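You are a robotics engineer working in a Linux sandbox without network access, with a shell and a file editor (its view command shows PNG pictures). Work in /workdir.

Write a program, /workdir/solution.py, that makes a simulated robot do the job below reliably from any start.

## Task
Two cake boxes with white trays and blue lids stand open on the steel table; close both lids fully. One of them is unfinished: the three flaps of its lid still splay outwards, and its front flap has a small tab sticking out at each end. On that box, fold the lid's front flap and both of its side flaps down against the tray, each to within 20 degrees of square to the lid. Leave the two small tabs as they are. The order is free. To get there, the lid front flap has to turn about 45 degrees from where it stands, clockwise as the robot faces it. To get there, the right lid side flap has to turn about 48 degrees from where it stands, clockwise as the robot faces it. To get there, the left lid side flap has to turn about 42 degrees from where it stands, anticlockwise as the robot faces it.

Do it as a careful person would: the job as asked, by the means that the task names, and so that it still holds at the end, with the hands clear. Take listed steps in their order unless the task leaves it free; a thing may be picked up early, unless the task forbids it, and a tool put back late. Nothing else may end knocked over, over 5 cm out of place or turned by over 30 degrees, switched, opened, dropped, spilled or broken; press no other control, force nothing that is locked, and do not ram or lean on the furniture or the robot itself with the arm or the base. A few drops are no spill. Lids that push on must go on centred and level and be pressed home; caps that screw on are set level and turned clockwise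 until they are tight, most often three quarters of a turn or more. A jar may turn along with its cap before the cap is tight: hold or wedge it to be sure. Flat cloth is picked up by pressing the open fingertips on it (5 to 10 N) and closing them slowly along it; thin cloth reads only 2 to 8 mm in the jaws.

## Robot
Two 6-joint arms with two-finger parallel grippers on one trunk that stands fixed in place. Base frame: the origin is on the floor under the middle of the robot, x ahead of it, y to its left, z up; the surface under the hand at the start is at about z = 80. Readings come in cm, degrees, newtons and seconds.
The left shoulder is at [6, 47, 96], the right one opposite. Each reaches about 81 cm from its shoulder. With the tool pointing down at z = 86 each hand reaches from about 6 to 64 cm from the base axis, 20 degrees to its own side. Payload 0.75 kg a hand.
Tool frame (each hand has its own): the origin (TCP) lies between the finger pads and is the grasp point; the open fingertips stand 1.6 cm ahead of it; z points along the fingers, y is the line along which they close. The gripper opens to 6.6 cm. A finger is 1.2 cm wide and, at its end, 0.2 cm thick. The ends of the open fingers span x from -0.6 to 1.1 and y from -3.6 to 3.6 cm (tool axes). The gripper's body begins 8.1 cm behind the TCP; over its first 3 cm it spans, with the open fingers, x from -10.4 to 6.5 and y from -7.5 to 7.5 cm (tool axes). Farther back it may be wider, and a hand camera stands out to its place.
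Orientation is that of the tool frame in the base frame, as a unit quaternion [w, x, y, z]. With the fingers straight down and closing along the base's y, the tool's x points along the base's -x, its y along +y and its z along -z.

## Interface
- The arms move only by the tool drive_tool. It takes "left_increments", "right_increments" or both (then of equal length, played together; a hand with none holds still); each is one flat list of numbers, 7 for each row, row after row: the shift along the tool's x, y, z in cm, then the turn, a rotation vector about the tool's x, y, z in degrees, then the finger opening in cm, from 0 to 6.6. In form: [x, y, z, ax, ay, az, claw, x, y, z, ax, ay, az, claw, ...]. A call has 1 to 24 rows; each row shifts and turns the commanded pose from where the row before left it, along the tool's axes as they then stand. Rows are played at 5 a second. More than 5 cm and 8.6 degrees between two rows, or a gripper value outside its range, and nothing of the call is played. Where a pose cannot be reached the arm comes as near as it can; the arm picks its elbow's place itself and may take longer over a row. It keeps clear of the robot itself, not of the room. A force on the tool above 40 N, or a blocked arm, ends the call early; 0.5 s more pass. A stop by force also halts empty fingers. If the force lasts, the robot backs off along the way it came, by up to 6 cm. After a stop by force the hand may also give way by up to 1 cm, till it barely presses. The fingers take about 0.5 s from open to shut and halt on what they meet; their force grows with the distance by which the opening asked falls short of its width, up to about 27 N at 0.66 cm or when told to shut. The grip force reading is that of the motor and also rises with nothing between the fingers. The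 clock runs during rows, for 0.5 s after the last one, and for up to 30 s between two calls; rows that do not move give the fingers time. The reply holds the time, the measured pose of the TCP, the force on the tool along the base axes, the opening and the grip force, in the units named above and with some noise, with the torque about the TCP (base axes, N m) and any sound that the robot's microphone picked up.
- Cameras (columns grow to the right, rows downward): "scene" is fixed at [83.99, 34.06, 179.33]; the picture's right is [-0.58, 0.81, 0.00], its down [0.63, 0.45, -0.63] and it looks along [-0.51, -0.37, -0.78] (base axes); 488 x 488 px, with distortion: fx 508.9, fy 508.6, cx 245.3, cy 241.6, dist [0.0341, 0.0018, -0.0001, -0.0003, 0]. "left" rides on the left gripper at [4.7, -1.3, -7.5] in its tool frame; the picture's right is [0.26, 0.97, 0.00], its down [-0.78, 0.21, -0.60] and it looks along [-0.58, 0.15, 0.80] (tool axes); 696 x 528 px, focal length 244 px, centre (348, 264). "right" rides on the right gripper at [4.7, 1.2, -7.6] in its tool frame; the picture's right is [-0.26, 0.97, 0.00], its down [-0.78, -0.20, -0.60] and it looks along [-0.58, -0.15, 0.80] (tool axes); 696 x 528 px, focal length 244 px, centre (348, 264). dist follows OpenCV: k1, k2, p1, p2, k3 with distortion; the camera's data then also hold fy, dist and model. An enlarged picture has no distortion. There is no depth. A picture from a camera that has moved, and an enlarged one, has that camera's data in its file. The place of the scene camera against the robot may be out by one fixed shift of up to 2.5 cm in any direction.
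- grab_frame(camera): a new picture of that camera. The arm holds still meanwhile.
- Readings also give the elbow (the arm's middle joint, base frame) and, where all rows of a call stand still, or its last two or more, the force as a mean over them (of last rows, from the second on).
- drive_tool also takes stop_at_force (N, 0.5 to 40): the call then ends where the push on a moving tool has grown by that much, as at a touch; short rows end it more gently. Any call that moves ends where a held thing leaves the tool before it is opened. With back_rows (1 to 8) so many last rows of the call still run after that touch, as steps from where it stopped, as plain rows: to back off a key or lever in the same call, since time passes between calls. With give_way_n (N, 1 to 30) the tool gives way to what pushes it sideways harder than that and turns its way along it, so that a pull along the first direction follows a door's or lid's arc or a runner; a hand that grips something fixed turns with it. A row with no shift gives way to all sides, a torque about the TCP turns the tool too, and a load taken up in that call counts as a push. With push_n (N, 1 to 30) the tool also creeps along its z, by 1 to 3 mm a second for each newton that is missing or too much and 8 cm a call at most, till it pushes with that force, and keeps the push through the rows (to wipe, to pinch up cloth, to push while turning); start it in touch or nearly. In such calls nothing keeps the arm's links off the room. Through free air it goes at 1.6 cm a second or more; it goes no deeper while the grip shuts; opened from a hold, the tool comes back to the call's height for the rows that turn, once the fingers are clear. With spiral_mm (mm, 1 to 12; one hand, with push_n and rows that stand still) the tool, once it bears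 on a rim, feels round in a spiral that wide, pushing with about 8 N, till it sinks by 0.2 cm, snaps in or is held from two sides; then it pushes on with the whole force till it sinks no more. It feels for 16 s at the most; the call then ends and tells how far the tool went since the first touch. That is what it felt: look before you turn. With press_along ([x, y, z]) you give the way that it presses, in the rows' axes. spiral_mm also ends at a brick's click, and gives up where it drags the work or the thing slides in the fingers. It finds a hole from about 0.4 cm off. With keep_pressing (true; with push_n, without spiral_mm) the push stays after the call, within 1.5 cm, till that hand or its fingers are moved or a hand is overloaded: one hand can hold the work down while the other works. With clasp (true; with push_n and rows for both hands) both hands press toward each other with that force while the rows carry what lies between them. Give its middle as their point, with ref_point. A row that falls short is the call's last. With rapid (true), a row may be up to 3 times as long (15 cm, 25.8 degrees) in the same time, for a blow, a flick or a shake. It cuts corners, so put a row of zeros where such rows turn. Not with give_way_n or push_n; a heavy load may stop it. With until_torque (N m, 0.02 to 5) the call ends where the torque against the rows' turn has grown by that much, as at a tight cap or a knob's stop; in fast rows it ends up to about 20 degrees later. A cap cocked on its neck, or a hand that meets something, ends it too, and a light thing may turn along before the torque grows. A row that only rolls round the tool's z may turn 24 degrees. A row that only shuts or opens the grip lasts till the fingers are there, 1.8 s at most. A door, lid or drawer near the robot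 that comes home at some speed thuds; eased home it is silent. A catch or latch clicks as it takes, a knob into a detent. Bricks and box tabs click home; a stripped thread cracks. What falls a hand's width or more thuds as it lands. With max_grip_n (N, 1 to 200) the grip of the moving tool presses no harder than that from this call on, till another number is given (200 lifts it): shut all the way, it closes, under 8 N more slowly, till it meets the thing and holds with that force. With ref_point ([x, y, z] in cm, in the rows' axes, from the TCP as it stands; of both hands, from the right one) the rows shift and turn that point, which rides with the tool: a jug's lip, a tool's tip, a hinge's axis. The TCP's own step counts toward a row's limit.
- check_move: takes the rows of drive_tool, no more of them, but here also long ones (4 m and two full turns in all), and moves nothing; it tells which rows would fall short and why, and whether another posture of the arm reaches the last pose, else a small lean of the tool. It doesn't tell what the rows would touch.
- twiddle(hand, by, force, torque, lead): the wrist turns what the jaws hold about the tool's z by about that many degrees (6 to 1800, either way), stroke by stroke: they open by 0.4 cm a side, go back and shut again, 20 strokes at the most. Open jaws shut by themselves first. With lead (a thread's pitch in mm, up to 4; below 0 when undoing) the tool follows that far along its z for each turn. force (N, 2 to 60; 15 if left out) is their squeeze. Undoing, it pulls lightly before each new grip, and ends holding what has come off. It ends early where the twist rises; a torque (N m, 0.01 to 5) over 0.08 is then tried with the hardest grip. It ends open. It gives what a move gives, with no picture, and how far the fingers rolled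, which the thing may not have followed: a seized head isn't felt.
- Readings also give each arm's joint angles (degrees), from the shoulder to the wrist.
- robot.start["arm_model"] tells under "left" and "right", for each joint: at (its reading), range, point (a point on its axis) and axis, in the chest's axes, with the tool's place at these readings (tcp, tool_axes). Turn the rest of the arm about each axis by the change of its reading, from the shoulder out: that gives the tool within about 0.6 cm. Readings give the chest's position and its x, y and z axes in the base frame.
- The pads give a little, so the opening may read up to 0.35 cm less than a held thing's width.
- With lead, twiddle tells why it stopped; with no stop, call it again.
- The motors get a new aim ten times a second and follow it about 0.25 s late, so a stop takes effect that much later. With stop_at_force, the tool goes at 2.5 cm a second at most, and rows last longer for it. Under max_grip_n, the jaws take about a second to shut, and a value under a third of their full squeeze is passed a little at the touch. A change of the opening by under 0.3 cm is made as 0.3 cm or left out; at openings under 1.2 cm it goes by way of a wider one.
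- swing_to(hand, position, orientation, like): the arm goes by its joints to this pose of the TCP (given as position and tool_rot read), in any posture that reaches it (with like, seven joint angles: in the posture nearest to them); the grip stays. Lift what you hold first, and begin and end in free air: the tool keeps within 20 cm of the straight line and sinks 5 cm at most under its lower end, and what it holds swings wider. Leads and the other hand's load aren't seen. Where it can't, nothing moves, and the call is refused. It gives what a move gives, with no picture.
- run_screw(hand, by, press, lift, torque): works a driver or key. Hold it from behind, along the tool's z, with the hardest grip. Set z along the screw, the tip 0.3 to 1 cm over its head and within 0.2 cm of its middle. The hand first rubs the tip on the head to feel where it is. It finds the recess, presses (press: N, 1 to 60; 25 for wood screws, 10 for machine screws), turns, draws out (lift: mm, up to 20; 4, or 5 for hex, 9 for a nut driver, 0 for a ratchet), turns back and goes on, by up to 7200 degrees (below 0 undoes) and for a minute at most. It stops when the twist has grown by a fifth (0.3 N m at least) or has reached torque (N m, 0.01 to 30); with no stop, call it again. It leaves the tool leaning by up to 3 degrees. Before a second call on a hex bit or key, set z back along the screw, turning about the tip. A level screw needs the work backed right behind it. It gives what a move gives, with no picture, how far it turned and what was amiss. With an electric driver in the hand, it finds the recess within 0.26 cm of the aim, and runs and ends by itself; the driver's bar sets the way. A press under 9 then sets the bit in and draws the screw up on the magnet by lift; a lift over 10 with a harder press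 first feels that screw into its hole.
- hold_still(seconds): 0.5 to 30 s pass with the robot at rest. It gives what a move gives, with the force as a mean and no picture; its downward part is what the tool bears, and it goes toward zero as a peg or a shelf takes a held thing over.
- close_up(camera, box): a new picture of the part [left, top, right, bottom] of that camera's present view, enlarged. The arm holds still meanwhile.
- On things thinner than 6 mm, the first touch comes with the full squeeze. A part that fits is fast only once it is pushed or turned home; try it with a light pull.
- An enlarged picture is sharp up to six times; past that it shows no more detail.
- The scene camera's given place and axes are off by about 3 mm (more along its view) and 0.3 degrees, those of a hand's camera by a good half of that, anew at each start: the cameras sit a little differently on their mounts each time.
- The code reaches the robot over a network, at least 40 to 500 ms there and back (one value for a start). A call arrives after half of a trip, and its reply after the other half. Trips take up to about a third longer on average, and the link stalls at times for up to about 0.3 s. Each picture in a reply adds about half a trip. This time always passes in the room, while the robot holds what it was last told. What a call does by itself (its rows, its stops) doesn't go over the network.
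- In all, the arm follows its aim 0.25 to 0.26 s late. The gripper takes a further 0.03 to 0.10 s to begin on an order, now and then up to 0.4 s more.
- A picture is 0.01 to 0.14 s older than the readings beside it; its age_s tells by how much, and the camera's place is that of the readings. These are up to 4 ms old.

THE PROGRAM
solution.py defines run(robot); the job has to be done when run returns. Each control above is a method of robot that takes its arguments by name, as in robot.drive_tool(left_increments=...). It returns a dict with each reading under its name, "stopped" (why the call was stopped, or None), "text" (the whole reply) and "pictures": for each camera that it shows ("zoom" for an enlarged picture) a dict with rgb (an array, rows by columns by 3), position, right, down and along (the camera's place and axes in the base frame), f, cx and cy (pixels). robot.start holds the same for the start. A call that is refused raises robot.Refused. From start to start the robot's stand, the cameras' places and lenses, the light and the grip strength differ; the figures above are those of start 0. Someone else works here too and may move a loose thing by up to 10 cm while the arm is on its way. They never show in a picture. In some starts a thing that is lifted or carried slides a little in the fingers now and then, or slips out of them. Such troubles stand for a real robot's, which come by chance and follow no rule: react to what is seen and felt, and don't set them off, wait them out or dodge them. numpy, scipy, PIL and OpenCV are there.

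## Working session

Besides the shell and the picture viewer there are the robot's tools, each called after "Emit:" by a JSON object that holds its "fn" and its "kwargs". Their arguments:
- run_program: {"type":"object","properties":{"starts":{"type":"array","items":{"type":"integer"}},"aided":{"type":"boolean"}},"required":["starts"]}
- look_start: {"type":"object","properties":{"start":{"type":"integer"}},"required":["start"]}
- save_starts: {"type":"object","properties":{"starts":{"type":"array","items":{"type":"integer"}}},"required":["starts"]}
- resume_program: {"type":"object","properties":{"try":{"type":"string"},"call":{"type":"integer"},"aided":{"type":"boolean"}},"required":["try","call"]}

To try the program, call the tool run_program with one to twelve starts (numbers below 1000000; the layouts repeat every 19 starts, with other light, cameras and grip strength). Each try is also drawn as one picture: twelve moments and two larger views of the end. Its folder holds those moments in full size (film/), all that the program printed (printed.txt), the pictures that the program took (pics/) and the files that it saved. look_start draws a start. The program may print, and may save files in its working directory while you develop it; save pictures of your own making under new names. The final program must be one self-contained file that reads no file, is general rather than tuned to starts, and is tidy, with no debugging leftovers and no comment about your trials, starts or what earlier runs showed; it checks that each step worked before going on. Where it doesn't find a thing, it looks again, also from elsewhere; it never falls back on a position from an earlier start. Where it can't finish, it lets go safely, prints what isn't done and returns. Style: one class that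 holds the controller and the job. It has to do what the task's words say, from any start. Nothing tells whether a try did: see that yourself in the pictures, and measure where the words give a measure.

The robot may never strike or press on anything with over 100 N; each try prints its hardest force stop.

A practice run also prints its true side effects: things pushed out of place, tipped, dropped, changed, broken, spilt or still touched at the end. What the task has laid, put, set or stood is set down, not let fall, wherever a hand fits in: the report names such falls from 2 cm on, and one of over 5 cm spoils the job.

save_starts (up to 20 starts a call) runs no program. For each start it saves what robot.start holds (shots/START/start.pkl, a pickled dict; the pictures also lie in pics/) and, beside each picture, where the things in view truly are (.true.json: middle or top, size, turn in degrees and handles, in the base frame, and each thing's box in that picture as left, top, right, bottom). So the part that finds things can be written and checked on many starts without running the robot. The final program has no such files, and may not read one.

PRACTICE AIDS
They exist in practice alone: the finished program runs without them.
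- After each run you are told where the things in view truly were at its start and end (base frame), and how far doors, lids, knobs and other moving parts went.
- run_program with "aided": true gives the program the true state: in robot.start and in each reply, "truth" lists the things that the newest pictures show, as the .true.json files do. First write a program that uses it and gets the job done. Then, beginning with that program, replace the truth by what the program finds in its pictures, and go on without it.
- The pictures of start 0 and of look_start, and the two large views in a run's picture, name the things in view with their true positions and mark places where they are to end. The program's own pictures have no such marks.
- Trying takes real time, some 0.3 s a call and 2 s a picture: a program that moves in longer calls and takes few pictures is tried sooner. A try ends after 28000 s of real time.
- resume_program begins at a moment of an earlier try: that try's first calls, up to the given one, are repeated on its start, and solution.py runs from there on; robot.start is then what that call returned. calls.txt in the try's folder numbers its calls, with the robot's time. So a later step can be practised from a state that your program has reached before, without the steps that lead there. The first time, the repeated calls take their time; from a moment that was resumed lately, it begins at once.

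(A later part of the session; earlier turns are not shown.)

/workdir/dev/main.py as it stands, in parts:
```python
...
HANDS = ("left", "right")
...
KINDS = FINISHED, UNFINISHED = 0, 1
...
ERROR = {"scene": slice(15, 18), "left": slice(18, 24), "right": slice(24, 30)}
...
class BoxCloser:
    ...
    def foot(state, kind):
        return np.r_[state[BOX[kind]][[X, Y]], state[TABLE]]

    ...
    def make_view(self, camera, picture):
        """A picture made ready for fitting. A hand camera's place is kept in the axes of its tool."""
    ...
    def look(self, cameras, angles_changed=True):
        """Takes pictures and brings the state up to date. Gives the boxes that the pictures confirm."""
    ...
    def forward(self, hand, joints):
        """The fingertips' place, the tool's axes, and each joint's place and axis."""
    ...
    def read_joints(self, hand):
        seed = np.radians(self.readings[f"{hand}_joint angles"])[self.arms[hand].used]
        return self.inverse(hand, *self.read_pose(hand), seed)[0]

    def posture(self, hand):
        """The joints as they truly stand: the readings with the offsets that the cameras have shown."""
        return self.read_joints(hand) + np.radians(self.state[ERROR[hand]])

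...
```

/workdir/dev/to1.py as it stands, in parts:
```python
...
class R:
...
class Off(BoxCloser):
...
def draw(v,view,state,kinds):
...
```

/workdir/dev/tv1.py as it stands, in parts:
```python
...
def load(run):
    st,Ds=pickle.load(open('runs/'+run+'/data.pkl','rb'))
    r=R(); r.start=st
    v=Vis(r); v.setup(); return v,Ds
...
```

```bash
cd /workdir && cat > dev/lg.py <<'E'
import pickle,sys,numpy as np
np.set_printoptions(precision=1,suppress=True,linewidth=220)
for run in sys.argv[2:]:
    L=pickle.load(open(f'runs/{run}/log.pkl','rb')); print(run)
    for l in L:
        F=np.linalg.norm(l['force'])
        snd=[x for x in l['text'].split('\n') if 'sound' in x.lower() or 'heard' in x.lower()]
        if F>float(sys.argv[1]): print(' ',l['tag'],l['hand'][0],'t%.0f'%l['t'],'n',l['rows'],'F%.0f'%F,np.array(l['force']),'tip',l['tip'],'aim-read',l['aim']-l['read'],'q',np.degrees(l['joints']).round().astype(int),'P' if l['opts'] else '',l['true'][0,3].round(1),l['true'][1,3:],*snd)
E
python dev/lg.py 0 013_start136 | cut -c1-230; python dev/lg.py 27 013_start101 013_start126 013_start120 013_start110 013_start109 012_start5| cut -c1-200
```

```text
013_start136
  first r t15 n 14 F17 [12.2  5.1 10.5] tip [ 39.9 -29.7 116.4] aim-read [-0.2  0.1  0.5] q [ 17 -15  90  19  75 -14]  59.6 [36. 45. 48. 42.]
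  first l t19 n 18 F12 [ 5.6 -1.2 11. ] tip [ 25.7  36.4 119.4] aim-read [-0.1 -0.3 -0. ] q [  4 -40 102  25  91 -21]  59.6 [36. 45. 48. 42.]
  lidA l t27 n 13 F27 [-19.7  13.1 -13.6] tip [ 45.6  20.1 106.3] aim-read [ 0.1 -0.2 -0.4] q [ 34  27  49   3 106  -6]  59.6 [36. 45. 48. 42.]
  lidA l t28 n 2 F28 [ 22.  -14.5   8.7] tip [ 46.1  21.3 106.5] aim-read [-0.4  0.3  1.1] q [ 32  27  49   3 107  -8]  59.6 [36. 45. 48. 42.]
  lidA l t35 n 24 F18 [15.4 -9.6  2. ] tip [36.8 21.6 95.3] aim-read [-1.9  0.1 -6. ] q [37  9 96  5 78 -3]  25.3 [36. 45. 48. 42.]
  lidA l t38 n 9 F7 [ 1.7 -1.4  6.6] tip [35.  21.6 90. ] aim-read [-0.2  0.1 -0.7] q [ 38  10 105   5  67  -1]  6.3 [36. 45. 48. 42.]
  lidA l t41 n 12 F5 [-0.3  0.7  4.7] tip [35.  21.5 88.3] aim-read [-0.1  0.2 -0.6] q [ 38  12 106   5  65   0]  0.5 [36. 45. 48. 42.]
  lidA l t44 n 10 F10 [ 3.5 -3.   9.4] tip [35.1 21.5 88.1] aim-read [-0.2  0.2 -0.4] q [ 38  12 106   5  64   0] P -0.0 [36. 45. 48. 42.]
  lidA l t46 n 5 F9 [-0.7 -0.4 -8.7] tip [35.1 21.7 96.3] aim-read [ 0.2 -0.1 -0.3] q [38  6 98  5 79  0]  -0.0 [36. 45. 48. 42.]
  lidA l t47 n 1 F7 [ 2.8 -0.7  6.3] tip [34.9 21.5 95. ] aim-read [ 0.1  0.2 -0.7] q [ 39   7 100   5  76   0]  -0.0 [36. 45. 48. 42.]
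  lidA r t48 n 2 F14 [11.4  3.9  6.9] tip [ 39.4 -30.1 116.8] aim-read [-0.6  0.3  0.4] q [ 16 -17  91  21  76 -18]  -0.0 [36. 45. 48. 42.]
  lidA l t53 n 16 F8 [ 0.8 -0.6 -7.6] tip [ 24.8  36.2 119.5] aim-read [ 0.2 -0.2  0.6] q [  4 -42 102  28  95 -20]  -0.0 [36. 45. 48. 42.]
  lidB r t59 n 9 F24 [-20.3 -11.   -7.4] tip [ 56.3 -15.8 103.1] aim-read [0.2 0.4 0. ] q [ 26  30  53  20  73 -17]  -0.0 [36. 45. 48. 42.]
  lidB r t60 n 1 F12 [-6.8 -2.2 -9.4] tip [ 56.7 -16.2 104. ] aim-read [-0.2 -0.1  1.8] q [ 25  30  51  21  74 -17]  -0.0 [36. 45. 48. 42.]
  lidB r t61 n 1 F31 [26.6 13.1  7.8] tip [ 56.7 -16.2 103. ] aim-read [-0.3 -0.2  1.9] q [ 25  30  53  21  73 -17]  -0.0 [36. 45. 48. 42.]
  lidB r t62 n 1 F6 [ 2.6  1.7 -5. ] tip [ 56.5 -16.3 103.6] aim-read [-0.2 -0.1  2.3] q [ 25  30  53  21  73 -17]  -0.0 [36. 45. 48. 42.]
  lidB r t69 n 24 F5 [2.4 0.5 4.9] tip [ 51.2 -16.1  91.6] aim-read [-0.4 -0.1 -2.1] q [ 27  24  88  26  45 -28]  -0.0 [ 9.4 45.  48.  42. ]
  lidB r t70 n 3 F7 [3.  0.4 6.3] tip [ 50.9 -16.1  90.2] aim-read [-0.1 -0.1 -0.8] q [ 28  24  89  27  44 -29]  -0.0 [-0.4 45.  48.  42. ] heard: thud
  lidB r t74 n 13 F7 [3.  1.8 5.5] tip [ 50.8 -16.4  88.4] aim-read [ 0.1 -0.2 -0.7] q [ 27  25  92  28  40 -30]  -0.0 [-0.4 45.  48.  42. ]
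  lidB r t77 n 10 F8 [-1.2  0.8  8. ] tip [ 51.  -16.3  88.2] aim-read [-0.1 -0.3 -0.5] q [ 27  25  92  29  39 -31] P -0.0 [-0.4 45.  48.  42. ]
  lidB r t79 n 6 F10 [-0.4  0.2 -9.5] tip [ 50.9 -16.5  95.9] aim-read [0.4 0.  0.8] q [ 27  20  85  24  51 -23]  -0.0 [-0.4 45.  48.  42. ]
  lidB r t80 n 1 F4 [ 0.2 -0.6  4.2] tip [ 50.9 -16.5  95. ] aim-read [ 0.1  0.  -0.8] q [ 27  20  85  24  50 -24]  -0.0 [-0.4 45.  48.  42. ]
  lidB r t83 n 12 F15 [11.5  5.2  8.9] tip [ 39.3 -30.4 117.2] aim-read [-0.3 -0.2  0.2] q [ 15 -17  91  22  75 -18]  -0.0 [-0.4 45.  48.  42. ]
  lidB l t87 n 13 F23 [-12.2  15.  -12.1] tip [ 39.3   3.3 116.4] aim-read [ 0.3 -0.4 -0.2] q [50 17 51  3 79  2]  -0.0 [-0.4 45.  48.  42. ]
  left r t96 n 15 F22 [-16.9 -13.2  -2. ] tip [ 53.5 -12.9  93.5] aim-read [ 0.5  0.1 -0.2] q [36 33 65  2 62 -3]  -0.0 [-0.4 45.  48.  42. ]
  left r t96 n 1 F23 [-19.2 -12.2  -4.6] tip [ 53.9 -13.3  93.7] aim-read [ 0.5 -0.1 -0.1] q [35 33 64  1 62 -3]  -0.0 [-0.4 45.  48.  42. ]
  left l t102 n 21 F7 [-5.9  3.   3.3] tip [60.9  1.5 92.3] aim-read [ 0.3  0.3 -0.6] q [33 50 46 26 45 41]  -0.0 [-0.4 45.  48.  42. ]
  left l t103 n 1 F30 [ 24.9 -16.   -0.6] tip [60.9  2.  92. ] aim-read [0.2 0.3 2.3] q [33 49 48 27 45 41]  -0.0 [-0.4 45.  48.  42. ]
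  left l t104 n 1 F14 [11.1 -7.  -4.5] tip [61.   2.1 92.4] aim-read [0.3 0.2 2.7] q [33 49 48 27 45 40]  -0.0 [-0.4 45.  48.  42. ]
  left r t108 n 4 F8 [2.7 3.3 6.3] tip [ 53.9 -13.5  89.1] aim-read [ 0.2 -0.3 -0.7] q [35 35 70  1 54 -3]  -0.0 [-0.4 45.  48.  42. ]
  left r t111 n 10 F10 [4.6 3.9 7.6] tip [ 54.1 -13.3  88.1] aim-read [-0.  -0.4  0.2] q [35 36 71  2 52 -3] P -0.0 [-0.6 45.  48.  42. ]
  left l t112 n 5 F8 [ 3.7 -2.8  6.2] tip [60.7  1.1 85.9] aim-read [-0.1  0.2 -0.8] q [33 53 51 32 37 35]  -0.0 [-0.6 45.  48.  42. ]
  left l t114 n 2 F27 [-23.   13.9   3.2] tip [60.8  0.4 85.1] aim-read [ 0.2  0.1 -0.1] q [34 55 49 31 37 37]  -0.0 [-0.6 45.  48.  42. ]
  left l t115 n 2 F29 [-23.   16.7   2.5] tip [60.9 -0.  84.5] aim-read [ 0.1  0.1 -0.2] q [34 57 48 30 36 38]  -0.0 [-0.6 45.  50.4 42.1]
  left l t116 n 2 F29 [-23.   16.7   4.4] tip [60.8 -0.7 84. ] aim-read [ 0.  -0.  -0.3] q [35 58 46 30 36 38]  -0.0 [-0.6 45.1 61.1 42.1]
  left l t117 n 2 F33 [-27.3  18.9   3.3] tip [61.  -1.5 83.4] aim-read [-0.1 -0.1 -0.2] q [35 61 42 27 37 41]  -0.0 [-0.6 45.1 73.5 42.1]
  left l t120 n 11 F35 [-27.1  21.2   3.2] tip [60.9 -2.9 83.2] aim-read [-0.1 -0.2 -0.3] q [36 65 34 25 41 45]  -0.0 [-0.6 45.1 90.3 42.1] heard: thud
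  left l t124 n 11 F21 [ 17.4 -11.7  -4.1] tip [60.8  1.6 92.1] aim-read [0.1 0.3 2.4] q [33 49 48 27 44 40]  -0.0 [-0.6 45.1 90.5 42.1]
  left r t125 n 5 F10 [ 0.2 -0.5 -9.8] tip [ 53.6 -13.5  94.8] aim-read [0.5 0.2 1.2] q [35 32 64  2 63 -4]  -0.0 [-0.5 45.1 90.5 42.1]
  left r t126 n 1 F9 [-6.6 -5.5  0.6] tip [ 53.7 -13.5  93.9] aim-read [ 0.2  0.1 -0.8] q [35 33 65  2 62 -4]  -0.0 [-0.5 45.1 90.5 42.1]
  left r t130 n 14 F15 [11.9  5.   6.7] tip [ 38.3 -30.6 111.7] aim-read [-0.2 -0.   0. ] q [ 16 -20 104  22  66 -22]  -0.0 [-0.5 45.1 90.5 42.1]
  left l t136 n 24 F19 [ 12.2 -13.5   7. ] tip [ 40.    4.3 110.8] aim-read [-1.1  0.9  1.5] q [49 12 70  5 65  3]  -0.0 [-0.5 45.1 90.5 42.1]
  left l t137 n 1 F20 [ 11.9 -14.4   7.2] tip [ 39.2   4.9 111.4] aim-read [-0.3  0.4  0.9] q [50 10 71  4 66  1]  -0.0 [-0.5 45.1 90.5 42.1]
  right l t145 n 9 F29 [-19.3  21.3  -3.2] tip [50.7 -7.4 93.4] aim-read [ 0.4  0.  -0.1] q [48 49 41  6 53  0]  -0.0 [-0.5 45.1 90.5 42.1]
  right l t146 n 1 F33 [ 21.2 -25.2   2. ] tip [50.7 -7.5 93.7] aim-read [0.2 0.2 2.4] q [48 49 42  6 52  0]  -0.0 [-0.5 45.1 90.5 42.1]
  right r t150 n 13 F21 [-20.5  -0.3  -2.3] tip [ 56.4 -28.7  92.3] aim-read [ 0.6 -0.2 -0.2] q [  5  35  70  43  75 -34]  -0.0 [-0.5 45.1 90.5 42.1]
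  right r t151 n 1 F9 [-0.7  1.  -8.8] tip [ 56.8 -28.8  92.6] aim-read [ 0.5 -0.2  2.2] q [  5  35  70  43  75 -34]  -0.0 [-0.5 45.1 90.5 42.1]
  right r t152 n 1 F9 [-0.3  0.8 -9.4] tip [ 56.9 -29.   93. ] aim-read [ 0.5 -0.2  2.1] q [  5  35  69  43  76 -34]  -0.0 [-0.5 45.1 90.5 42.1]
  right l t156 n 4 F9 [ 4.7 -4.9  6.5] tip [50.5 -7.6 89.2] aim-read [-0.1  0.1 -0.9] q [48 50 48  6 44  0]  -0.0 [-0.5 45.1 90.5 42.1]
  right l t158 n 10 F13 [ 7.  -6.9  8.9] tip [50.5 -7.8 88.5] aim-read [-0.2  0.4 -0.1] q [48 51 50  7 42 -1] P -0.0 [-0.5 45.1 90.5 42.1]
  right r t160 n 5 F8 [ 4.9 -0.7  6. ] tip [ 56.7 -28.1  86.5] aim-read [ 0.  -0.1 -0.8] q [  5  39  76  46  67 -41]  -0.0 [-0.5 45.1 90.5 42.1]
  right r t161 n 1 F20 [-20.1  -0.7   0.8] tip [ 56.7 -28.3  86.1] aim-read [ 0.4 -0.3 -0.3] q [  5  39  76  46  67 -42]  -0.0 [-0.5 45.1 90.5 42.1]
  right r t162 n 2 F15 [-14.7  -2.7   3.1] tip [ 56.6 -27.6  85.6] aim-read [ 0.5 -0.  -0.3] q [  6  40  75  46  66 -42]  -0.0 [-0.5 45.1 90.5 42.1]
  right r t164 n 2 F6 [-2.5 -1.6  4.7] tip [ 56.8 -27.1  84.9] aim-read [ 0.2 -0.1 -0.6] q [  6  41  75  47  65 -42]  -0.0 [-0.5 45.1 90.5 42.1]
  right r t165 n 2 F7 [ 3.1 -1.7  5.7] tip [ 56.7 -26.6  84.3] aim-read [ 0.  -0.1 -0.9] q [  7  41  76  47  64 -42]  -0.0 [-0.5 45.1 90.5 51. ]
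  right r t166 n 2 F20 [-18.9  -4.4   3.8] tip [ 56.6 -26.1  83.7] aim-read [ 0.5  0.1 -0.4] q [  7  42  75  47  64 -42]  -0.0 [-0.5 45.1 90.5 60.9]
  right r t167 n 2 F18 [-16.9  -4.6   3.4] tip [ 56.7 -25.3  83.3] aim-read [ 0.5  0.1 -0.2] q [  8  43  75  47  63 -42]  -0.0 [-0.5 45.1 90.5 72. ]
  right r t170 n 10 F10 [-8.7 -2.6  3.9] tip [ 56.9 -23.9  83.4] aim-read [ 0.3  0.2 -0.4] q [ 10  43  74  48  62 -40]  -0.0 [-0.5 45.1 90.5 91. ] heard: thud
  right r t173 n 11 F8 [-0.6  0.4 -8.4] tip [ 56.7 -28.5  92.1] aim-read [ 0.5 -0.2  2. ] q [  5  35  72  44  73 -36]  -0.0 [-0.5 45.1 90.5 91.1]
  right l t175 n 5 F9 [-2.6  1.3 -8.5] tip [50.5 -7.2 94.4] aim-read [ 0.4 -0.1  2.2] q [48 48 43  6 52  0]  -0.0 [-0.5 45.1 90.5 91.1]
  right l t176 n 1 F32 [-21.6  23.2  -4. ] tip [50.5 -7.4 94. ] aim-read [ 0.3  0.  -0.5] q [48 49 42  6 52  0]  -0.0 [-0.5 45.1 90.5 91.1]
  right r t180 n 13 F15 [11.8  1.   8.7] tip [ 38.1 -30.6 111.9] aim-read [-0.1  0.1  0.1] q [ 15 -21 105  23  66 -23]  -0.0 [-0.5 45.1 90.5 91.1]
  right l t183 n 10 F21 [ 12.8 -14.9   7.9] tip [ 39.    4.6 111.4] aim-read [-0.2  0.4  0.6] q [50 10 71  5 66  2]  -0.0 [-0.5 45.1 90.5 91.1]
  front r t192 n 13 F23 [-18.8 -12.5  -4.3] tip [ 56.4 -15.9  93.7] aim-read [ 0.4  0.2 -0.4] q [31 34 62  1 63 -3]  -0.0 [-0.5 45.1 90.5 91.1]
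  front r t193 n 1 F24 [-20.6 -12.1  -4.8] tip [ 56.6 -16.4  93.7] aim-read [ 0.4 -0.1 -0.4] q [31 35 61  2 63 -3]  -0.0 [-0.5 45.1 90.5 91.1]
  front l t197 n 16 F21 [-9.7 18.9  0. ] tip [41.2 -7.5 92.3] aim-read [ 0.3 -0.1 -0.5] q [ 63  41  60 -30  55   3]  -0.0 [-0.5 45.1 90.5 91.1]
  front l t198 n 1 F29 [ 12.  -26.2   0. ] tip [41.3 -7.5 92.4] aim-read [0.4 0.3 1.8] q [ 63  41  60 -31  55   3]  -0.0 [-0.5 45.1 90.5 91.1]
  front r t202 n 4 F7 [2.9 2.1 6.2] tip [ 56.5 -16.5  89.2] aim-read [ 0.2 -0.2 -0.9] q [31 36 68  2 55 -4]  -0.0 [-0.5 45.1 90.5 91.1]
  front r t205 n 10 F9 [2.5 2.7 7.7] tip [ 56.7 -16.4  88.3] aim-read [ 0.  -0.2 -0.1] q [31 37 68  2 54 -4] P -0.0 [-0.7 45.1 90.5 91.1]
  front l t206 n 5 F8 [ 2.  -5.3  5.4] tip [42.1 -7.4 86.2] aim-read [ 0.2  0.5 -1.1] q [ 62  45  65 -35  47  10]  -0.0 [-0.7 45.2 90.5 91.1]
  front l t208 n 2 F22 [-10.4  19.5   2.6] tip [42.7 -7.4 85.3] aim-read [ 0.3  0.1 -0.5] q [ 62  46  65 -36  45  10]  -0.0 [-0.7 45.2 90.5 91.1]
  front l t209 n 2 F22 [-11.8  18.4   3.2] tip [43.2 -7.4 84.5] aim-read [ 0.4  0.1 -0.5] q [ 61  47  64 -36  45  10]  -0.0 [-0.7 45.2 90.5 91.1]
  front l t210 n 2 F23 [-12.9  18.5   2.5] tip [43.9 -7.5 84. ] aim-read [ 0.5  0.1 -0.5] q [ 61  49  63 -36  44   9]  -0.0 [-0.7 55.3 90.5 91.1]
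  front l t211 n 2 F24 [-12.9  20.    4.3] tip [44.9 -7.5 83.4] aim-read [ 0.4  0.2 -0.5] q [ 60  50  61 -35  44   8]  -0.0 [-0.7 67.6 90.5 91.1]
  front l t214 n 10 F26 [-14.2  21.4   2.4] tip [46.3 -7.6 83.2] aim-read [ 0.5  0.3 -0.5] q [ 59  52  58 -33  44   5]  -0.0 [-0.7 83.1 90.5 91.1]
  front l t217 n 11 F10 [ 0.1  2.2 -9.6] tip [41.8 -7.5 92.2] aim-read [ 0.1 -0.1  2.2] q [ 63  40  62 -31  52   4]  -0.0 [-0.7 83.1 90.5 91.1]
  front r t219 n 5 F9 [ 0.3 -0.7 -8.6] tip [ 56.5 -16.4  95. ] aim-read [0.4 0.2 1. ] q [31 34 61  2 64 -3]  -0.0 [-0.7 83.1 90.5 91.1]
  front r t220 n 1 F7 [4.  1.5 6.1] tip [ 56.5 -16.4  94.3] aim-read [ 0.2  0.  -1.2] q [31 34 62  2 63 -4]  -0.0 [-0.7 83.1 90.5 91.1]
  front r t221 n 1 F25 [-21.  -12.2  -5. ] tip [ 56.5 -16.4  93.8] aim-read [ 0.6  0.  -0.6] q [31 34 62  2 63 -4]  -0.0 [-0.7 83.1 90.5 91.1]
  front r t225 n 13 F14 [11.   5.4  6.2] tip [ 38.3 -30.8 111.8] aim-read [-0.2  0.1 -0.2] q [ 15 -20 105  22  66 -22]  -0.0 [-0.7 83.1 90.5 91.1]
  front l t229 n 15 F20 [ 11.2 -15.5   6.4] tip [ 39.1   4.8 111.3] aim-read [-0.   0.6  0.7] q [50 10 71  4 66  2]  -0.0 [-0.7 83.1 90.5 91.1]
013_start101
  lidB r t60 n 13 F31 [-23.8 -15.7 -12.5] tip [ 55.3 -15.8 102.7] aim-read [ 0.1  0.2 -0.1] q [31 36 43  2 85 -4]  -0.0 [36. 45. 48. 42.]
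  lidB r t61 n 1 F28 [22.6 15.5  7.4] tip [ 55.6 -16.4 103.3] aim-read [-0.2 -0.2  1.8] q [31 35 43  2 84 -4]  -0.0 [36. 45. 48. 42.]
  left l t103 n 1 F32 [ 26.3 -19.   -1.2] tip [60.5  1.9 92. ] aim-read [ 0.2 -0.1  2.4] q [37 49 49 19 40 35]  -0.0 [-0.4 45.  48.  42. ]
  left l t114 n 2 F28 [-21.7  17.8   2.6] tip [60.5 -0.8 83.8] aim-read [ 0.1 -0.1 -0.7] q [38 59 46 21 32 33]  -0.0 [-0.5 45.  65.1 42.1]
  left l t116 n 2 F30 [-23.   19.3   3.2] tip [60.5 -1.4 83.2] aim-read [ 0.1 -0.2 -0.5] q [39 61 43 19 33 36]  -0.0 [-0.5 45.1 74.2 42.1]
  left l t119 n 12 F32 [-23.7  21.7   3.2] tip [60.5 -2.9 83. ] aim-read [-0.  -0.2 -0.4] q [40 65 36 17 36 39]  -0.0 [-0.5 45.1 92.  42.1] heard: thud
013_start126
  lidB r t66 n 13 F29 [-20.  -17.6 -10.9] tip [ 50.9 -10.4 102.7] aim-read [-0.1  0.2  0. ] q [41 31 48 -2 78 -4]  -0.0 [36. 45. 48. 42.]
  lidB r t66 n 1 F29 [20.6 18.3  8.8] tip [ 50.9 -10.9 103.1] aim-read [-0.4 -0.4  2.1] q [40 31 48 -2 79 -4]  -0.0 [36. 45. 48. 42.]
  left l t118 n 2 F27 [-23.2  14.3   2.4] tip [53.3  4.2 84. ] aim-read [-0.1 -0.1 -0.7] q [ 31  52  57  40  56 -65]  -0.0 [-0.5 45.1 60.9 42.1]
  left l t123 n 11 F29 [-24.1  16.1   2.1] tip [53.1  2.1 83.2] aim-read [-0.1 -0.2 -0.6] q [ 33  55  53  39  56 -62]  -0.0 [-0.5 45.1 88.7 42.1]
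  right l t144 n 9 F29 [-17.6  21.9  -5.3] tip [45.  -5.3 93.5] aim-read [ 0.1 -0.1 -0.4] q [53 43 50 -2 58  2]  -0.0 [-0.5 45.1 88.8 42.1]
  front r t186 n 13 F28 [-20.1 -18.9  -5.6] tip [53.4 -7.9 93.2] aim-read [0.2 0.3 0.2] q [41 41 51 -3 66  0]  -0.0 [-0.5 45.1 88.8 88.1]
013_start120
  lidB r t60 n 13 F32 [-24.5 -16.2 -12.5] tip [ 55.5 -15.5 102.7] aim-read [ 0.1  0.2 -0. ] q [31 37 42  2 84 -4]  -0.0 [36. 45. 48. 42.]
  left l t112 n 2 F29 [-22.5  18.7   2.5] tip [60.7 -0.9 83.2] aim-read [-0.1 -0.4 -0.4] q [39 60 45 19 32 35]  -0.0 [-0.5 45.1 76.  42.1]
  left l t115 n 11 F34 [-25.2  22.    3.2] tip [60.7 -2.4 82.9] aim-read [-0.2 -0.5 -0.3] q [40 64 38 18 35 38]  -0.0 [-0.5 45.1 92.  42.1]
  right l t139 n 9 F27 [-16.2  21.7  -0.2] tip [50.6 -7.  93.7] aim-read [ 0.3 -0.1 -0.3] q [52 48 44 -3 47 -4]  -0.0 [-0.5 45.1 92.  42.1]
013_start110
  lidB r t61 n 9 F27 [-19.2 -17.1  -8.4] tip [ 50.9  -5.6 102.9] aim-read [ 0.2  0.3 -0.4] q [41 31 52  4 69 -2]  -0.0 [36. 45. 48. 42.]
  lidB r t62 n 1 F28 [20.  18.   6.5] tip [ 51.4  -5.9 102.9] aim-read [-0.2 -0.4  1.7] q [40 32 51  5 69 -3]  -0.0 [36. 45. 48. 42.]
  lidB r t63 n 1 F32 [23.4 19.9  9.1] tip [ 51.3  -6.3 103.3] aim-read [-0.2 -0.2  1.6] q [40 30 53  5 68 -3]  -0.0 [36. 45. 48. 42.]
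  left r t95 n 13 F27 [-18.7 -19.5  -4.6] tip [48.7 -3.  93.2] aim-read [ 0.1  0.3 -0.6] q [45 41 51  2 70  2]  -0.0 [-0.4 45.  48.  42. ]
  left l t111 n 1 F31 [ 28.1 -11.6  -4.5] tip [53.7 11.5 85.3] aim-read [ 0.3 -0.2  1.5] q [ 24  50  58  42  70 -36]  -0.0 [-0.5 45.  48.  42. ]
  left l t116 n 2 F29 [-26.6  12.6   1.5] tip [54.   8.8 83. ] aim-read [ 0.  -0.3 -0.6] q [ 26  55  53  42  69 -33]  -0.0 [-0.5 45.1 75.  42.1]
  left l t119 n 11 F31 [-26.2  15.7   2.5] tip [53.8  7.3 83.1] aim-read [ 0.  -0.3 -0.7] q [ 27  56  50  42  69 -31]  -0.0 [-0.5 45.1 92.  42.1] heard: thud
  right l t140 n 1 F27 [-18.8  19.6  -4.1] tip [48.9 -0.4 93.5] aim-read [ 0.4  0.  -0.7] q [48 39 57 -1 55 -1]  -0.0 [-0.4 45.1 92.  42.1]
013_start109
  lidB r t66 n 13 F28 [-20.2 -15.8 -11.4] tip [ 50.7 -10.8 102.8] aim-read [ 0.   0.2 -0.3] q [39 32 50  0 79 -1]  -0.0 [36. 45. 48. 42.]
  left l t126 n 10 F29 [-23.3  16.8   1.8] tip [55.9  2.  83. ] aim-read [-0.  -0.2 -0.2] q [ 34  55  53  36  50 -34]  -0.0 [-0.5 45.1 91.2 42.1] heard: thud
  right l t147 n 9 F27 [-15.7  21.6  -4.2] tip [45.6 -5.1 93.2] aim-read [ 0.5 -0.2  0.1] q [53 43 50 -3 59 -1]  -0.0 [-0.5 45.1 91.3 42.1]
  right l t148 n 1 F30 [-17.4  23.8  -5.9] tip [45.8 -5.3 93.6] aim-read [ 0.4  0.  -0. ] q [53 44 48 -2 60 -2]  -0.0 [-0.5 45.1 91.3 42.1]
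  front r t191 n 13 F27 [-20.9 -16.7  -4.8] tip [ 54.3 -10.7  92.8] aim-read [ 0.6 -0.3 -0.1] q [38 39 55 -2 67  3]  -0.0 [-0.6 45.1 91.3 91.5]
  front l t198 n 1 F28 [  9.6 -26.   -1.8] tip [36.7 -5.1 92.3] aim-read [-0.  -0.1  2.4] q [ 73  44  54 -43  74  29]  -0.0 [-0.6 45.1 91.3 91.5]
  front l t214 n 11 F28 [-11.4  25.8   1.9] tip [41.7 -5.3 83.1] aim-read [ 0.5  0.1 -0. ] q [ 68  55  52 -44  64  30]  -0.0 [-0.8 83.4 91.3 91.5]
012_start5
  lidB r t60 n 1 F30 [20.5 20.1  7.6] tip [ 51.   -5.5 103. ] aim-read [-0.2 -0.3  1.8] q [41 30 54  3 65 -2]  -0.0 [36. 45. 48. 42.]
  front r t170 n 13 F28 [-22.6 -15.8  -5. ] tip [50.9 -6.  93.2] aim-read [ 0.2 -0.  -0.8] q [38 43 47 12 73 -4]  -0.0 [-0.4 45.1 89.6 89.9]
  front r t171 n 1 F31 [24.2 19.1  3.7] tip [51.1 -6.1 93.5] aim-read [ 0.  -0.1  1.6] q [38 43 47 12 73 -5]  -0.0 [-0.4 45.1 89.6 89.9]
  front r t172 n 1 F32 [25.4 19.6  4.3] tip [51.  -6.1 93.9] aim-read [ 0.  -0.   1.6] q [38 42 48 13 72 -5]  -0.0 [-0.4 45.1 89.6 89.9]
```

```bash
cd /workdir && cp dev/main.py solution.py && cat > dev/tm.py <<'E'
# offline: displace the prior of a box and see whether look() recovers
import sys,os; sys.path.insert(0,'dev')
from to1 import *
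MOVE=float(os.environ.get('MOVE',1))
for run in sys.argv[1:]:
    st,Ds=pickle.load(open('runs/'+run+'/data.pkl','rb'))
    r=R(); r.start=st; v=Off(r); rs=np.random.default_rng(int(run.split('start')[1])+int(os.environ.get('SEED',0)))
    for n,d in enumerate(Ds[1:],1):
        v.readings.update(d['readings']); v.pics=d['pics']; v.nfit=0
        for h in HANDS: v.arms[h].opening=d['opening'][h]
        v.state[:],v.spread,v.placed,v.calibrated,v.tries=d['before']; v.placed=set(v.placed); v.calibrated=set(v.calibrated)
        k=0 if 'lidA' in d['tag'] else 1
        a=rs.integers(4)*np.pi/2 if rs.random()<.6 else rs.uniform(0,7); m=rs.choice([1.5,3,4.5,7,10])*MOVE; yaw=rs.choice([0,0,1])*rs.uniform(-20,20)*MOVE
        v.boxes[k,:3]+=[m*np.cos(a),m*np.sin(a),yaw]
        cams=['scene' if c=='zoom' else c for c in d['pics']]
        t=time.time(); c=v.look(cams,not d['tag'].startswith('pre')); f=v.last
        E=v.state-d['after']; ref=type('S',(),{})
        rel=[np.linalg.norm((v.forward(h,v.posture(h))[0]-v.foot(v.state,k))-(v.forward(h,v.read_joints(h)+np.radians(d['after'][ERROR[h]]))[0]-v.foot(d['after'],k))) for h in cams[1:]]
        bad=len(c)<2 or np.abs(E[[0,1,7,8]]).max()>.6 or np.abs(E[[2,3,9,10]]).max()>2 or np.abs(E[11:14]).max()>6 or max(rel)>.6
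        if bad or not MOVE: print('BAD' if bad else '   ',run[9:],n,d['tag'].ljust(8),np.array([m*np.cos(a),m*np.sin(a),yaw]),c,v.nfit,E[:4],E[7:14],np.array(rel),*(100*f.met/np.maximum(f.due,1)).astype(int),*(f.due.astype(int) if not MOVE else ()),'%.0fs'%(time.time()-t),flush=True)
E
export OMP_NUM_THREADS=1; (python dev/tm.py 013_start101 013_start126 013_start120 > /tmp/a.txt & python dev/tm.py 013_start110 013_start136 013_start109 012_start5 > /tmp/b.txt; wait); cat /tmp/a.txt /tmp/b.txt
```

```text
BAD 101 10 prefront [-8.5  5.3  0. ] {0} 3 [-0.  0.  0.  0.] [-24.5 -31.7   0.6  35.1  -0.2   0.3  -7.8] [40.3 40. ] [97] [77] 8s
BAD 101 11 front    [ 2.  -6.7 -0. ] {0} 5 [ 0.  -0.   0.   0.1] [-22.8 -31.4   0.1  55.2 -39.1  -0.2   5.1] [38.8 38.8] [96 88] [0 0] 22s
BAD 126 11 front    [ -0. -10.  -0.] {0} 3 [0. 0. 0. 0.] [ 18.7  -3.4 -20.   95.4 -39.4   0.1   2.9] [18.9 19. ] [96 93] [0 0] 11s
BAD 120 2 prelidA  [ 0.   4.5 -0. ] {0, 1} 1 [-0.1  3.4 -0.5  2. ] [-0.1  0.  -0.   0.3 -0.1 -0.2 -0.1] [0.7] [39 96] [89 72] 0s
BAD 110 11 front    [-10.   0.   0.] {0} 5 [-0. -0. -0.  0.] [  7.5 -22.  -30.   85.2 -41.6   0.1   0.2] [23.3 23.2] [96] [0] 21s
BAD 136 10 prefront [-5.4 -4.4  0. ] {0, 1} 2 [-0.  -0.   0.  -0.1] [ -0.   -0.   -0.    0.1   0.4  -0.3 -19. ] [0. 0.] [ 99 100   0] [ 98 100  72] 8s
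BAD 109 2 prelidA  [-0.  -1.5 -0. ] {0, 1} 1 [ 0.2 -1.2 -0.1 -0.6] [ 0.2  0.1  0.  -0.   0.   0.  -0. ] [0.2] [55 98] [77  0] 0s
BAD 5 2 prelidA  [ 0.  3. -0.] {0, 1} 1 [-0.5  2.7 -0.2  1.1] [-0.5 -0.2 -0.   0.3  0.3  0.   0. ] [0.4] [45 99] [98 72] 0s
BAD 5 4 prelidB  [0.  4.5 0. ] {0, 1} 2 [ 0.  -0.1  0.   9.6] [ 0.  -0.   0.  -0.1 -0.5 -0.4  0.3] [0.] [77 40] [94 98] 8s
```

```bash
cd /workdir && export OMP_NUM_THREADS=1 MOVE=0; (python dev/tm.py 013_start101 013_start126 013_start120 > /tmp/a.txt & python dev/tm.py 013_start110 013_start136 013_start109 012_start5 > /tmp/b.txt; wait); cat /tmp/a.txt /tmp/b.txt | python -c "
import sys,re
for l in sys.stdin:
    g=re.findall(r'\[[^\]]*\]',l); r=[list(map(int,x.strip('[]').split())) for x in g[-4:]]
    low=[(k,i,r[k][i],r[k+2][i]) for k in (0,1) for i in range(len(r[0])) if r[k+2][i]>30 and r[k][i]<82]
    if low or 'BAD' in l: print(l[:22],low)
"
```

```text
    101 1 first    [-0 [(0, 2, 77, 130)]
    101 7 left     [0. [(0, 2, 74, 115)]
    101 10 prefront [- [(1, 2, 79, 116)]
    126 10 prefront [0 [(0, 1, 74, 43)]
    120 7 left     [0. [(0, 2, 81, 107)]
    120 9 right    [-0 [(0, 2, 80, 108)]
    120 10 prefront [- [(1, 2, 74, 108)]
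    120 11 front    [  [(0, 2, 75, 121)]
    136 1 first    [-0 [(1, 0, 81, 233), (1, 1, 60, 58)]
    136 2 prelidA  [-0 [(0, 0, 80, 46), (1, 0, 78, 195)]
    136 3 lidA     [-0 [(0, 1, 81, 193)]
    136 7 left     [ 0 [(0, 2, 73, 118)]
    136 9 right    [-0 [(0, 2, 72, 115)]
    136 10 prefront [- [(1, 2, 63, 108)]
    109 1 first    [ 0 [(1, 0, 80, 305)]
    109 2 prelidA  [-0 [(1, 0, 77, 272)]
    109 3 lidA     [-0 [(1, 0, 78, 305)]
    109 6 preleft  [ 0 [(1, 0, 80, 167)]
    109 8 preright [-0 [(0, 2, 73, 41)]
    109 11 front    [- [(1, 0, 81, 188)]
    5 1 first    [ 0.  [(0, 0, 80, 213)]
    5 2 prelidA  [ 0.  [(0, 0, 74, 177)]
    5 3 lidA     [0. 0 [(0, 0, 64, 200)]
    5 4 prelidB  [0. 0 [(0, 0, 67, 200)]
    5 5 lidB     [-0.  [(0, 0, 74, 200)]
    5 6 preleft  [ 0.  [(0, 0, 39, 43), (1, 2, 81, 94)]
    5 7 left     [0. 0 [(0, 0, 71, 200)]
    5 8 preright [-0.  [(0, 0, 64, 200), (0, 2, 67, 65)]
    5 9 right    [ 0.  [(0, 0, 72, 200)]
    5 10 prefront [-0. [(0, 0, 63, 200)]
    5 11 front    [ 0. [(0, 0, 71, 203)]
```

```bash
cd /workdir && cat > dev/sh.py <<'E'
# overlays of recorded looks at their fitted state: sh.py run:n ...
import sys; sys.path.insert(0,'dev')
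from to1 import *
rows=[]
for a in sys.argv[1:]:
    run,n=a.split(':'); st,Ds=pickle.load(open('runs/'+run+'/data.pkl','rb')); d=Ds[int(n)]
    r=R(); r.start=st; v=Off(r); v.readings.update(d['readings']); v.state[:]=d['after']
    for h in HANDS: v.arms[h].opening=d['opening'][h]
    row=np.zeros((400,488+696*2,3),np.uint8)
    for i,(c,p) in enumerate(d['pics'].items()):
        im=draw(v,v.make_view('scene' if c=='zoom' else c,p),v.state,KINDS)[:400]; x=[0,488,488+696][i]
        row[:im.shape[0],x:x+im.shape[1]]=im
    cv2.putText(row,a+' '+d['tag'],(5,395),0,0.5,(0,255,0),1); rows.append(row)
cv2.imwrite('dev/o/t.png',np.vstack(rows))
E
python dev/sh.py 012_start5:10 013_start136:10 013_start110:11
```

```text
(no output)
```

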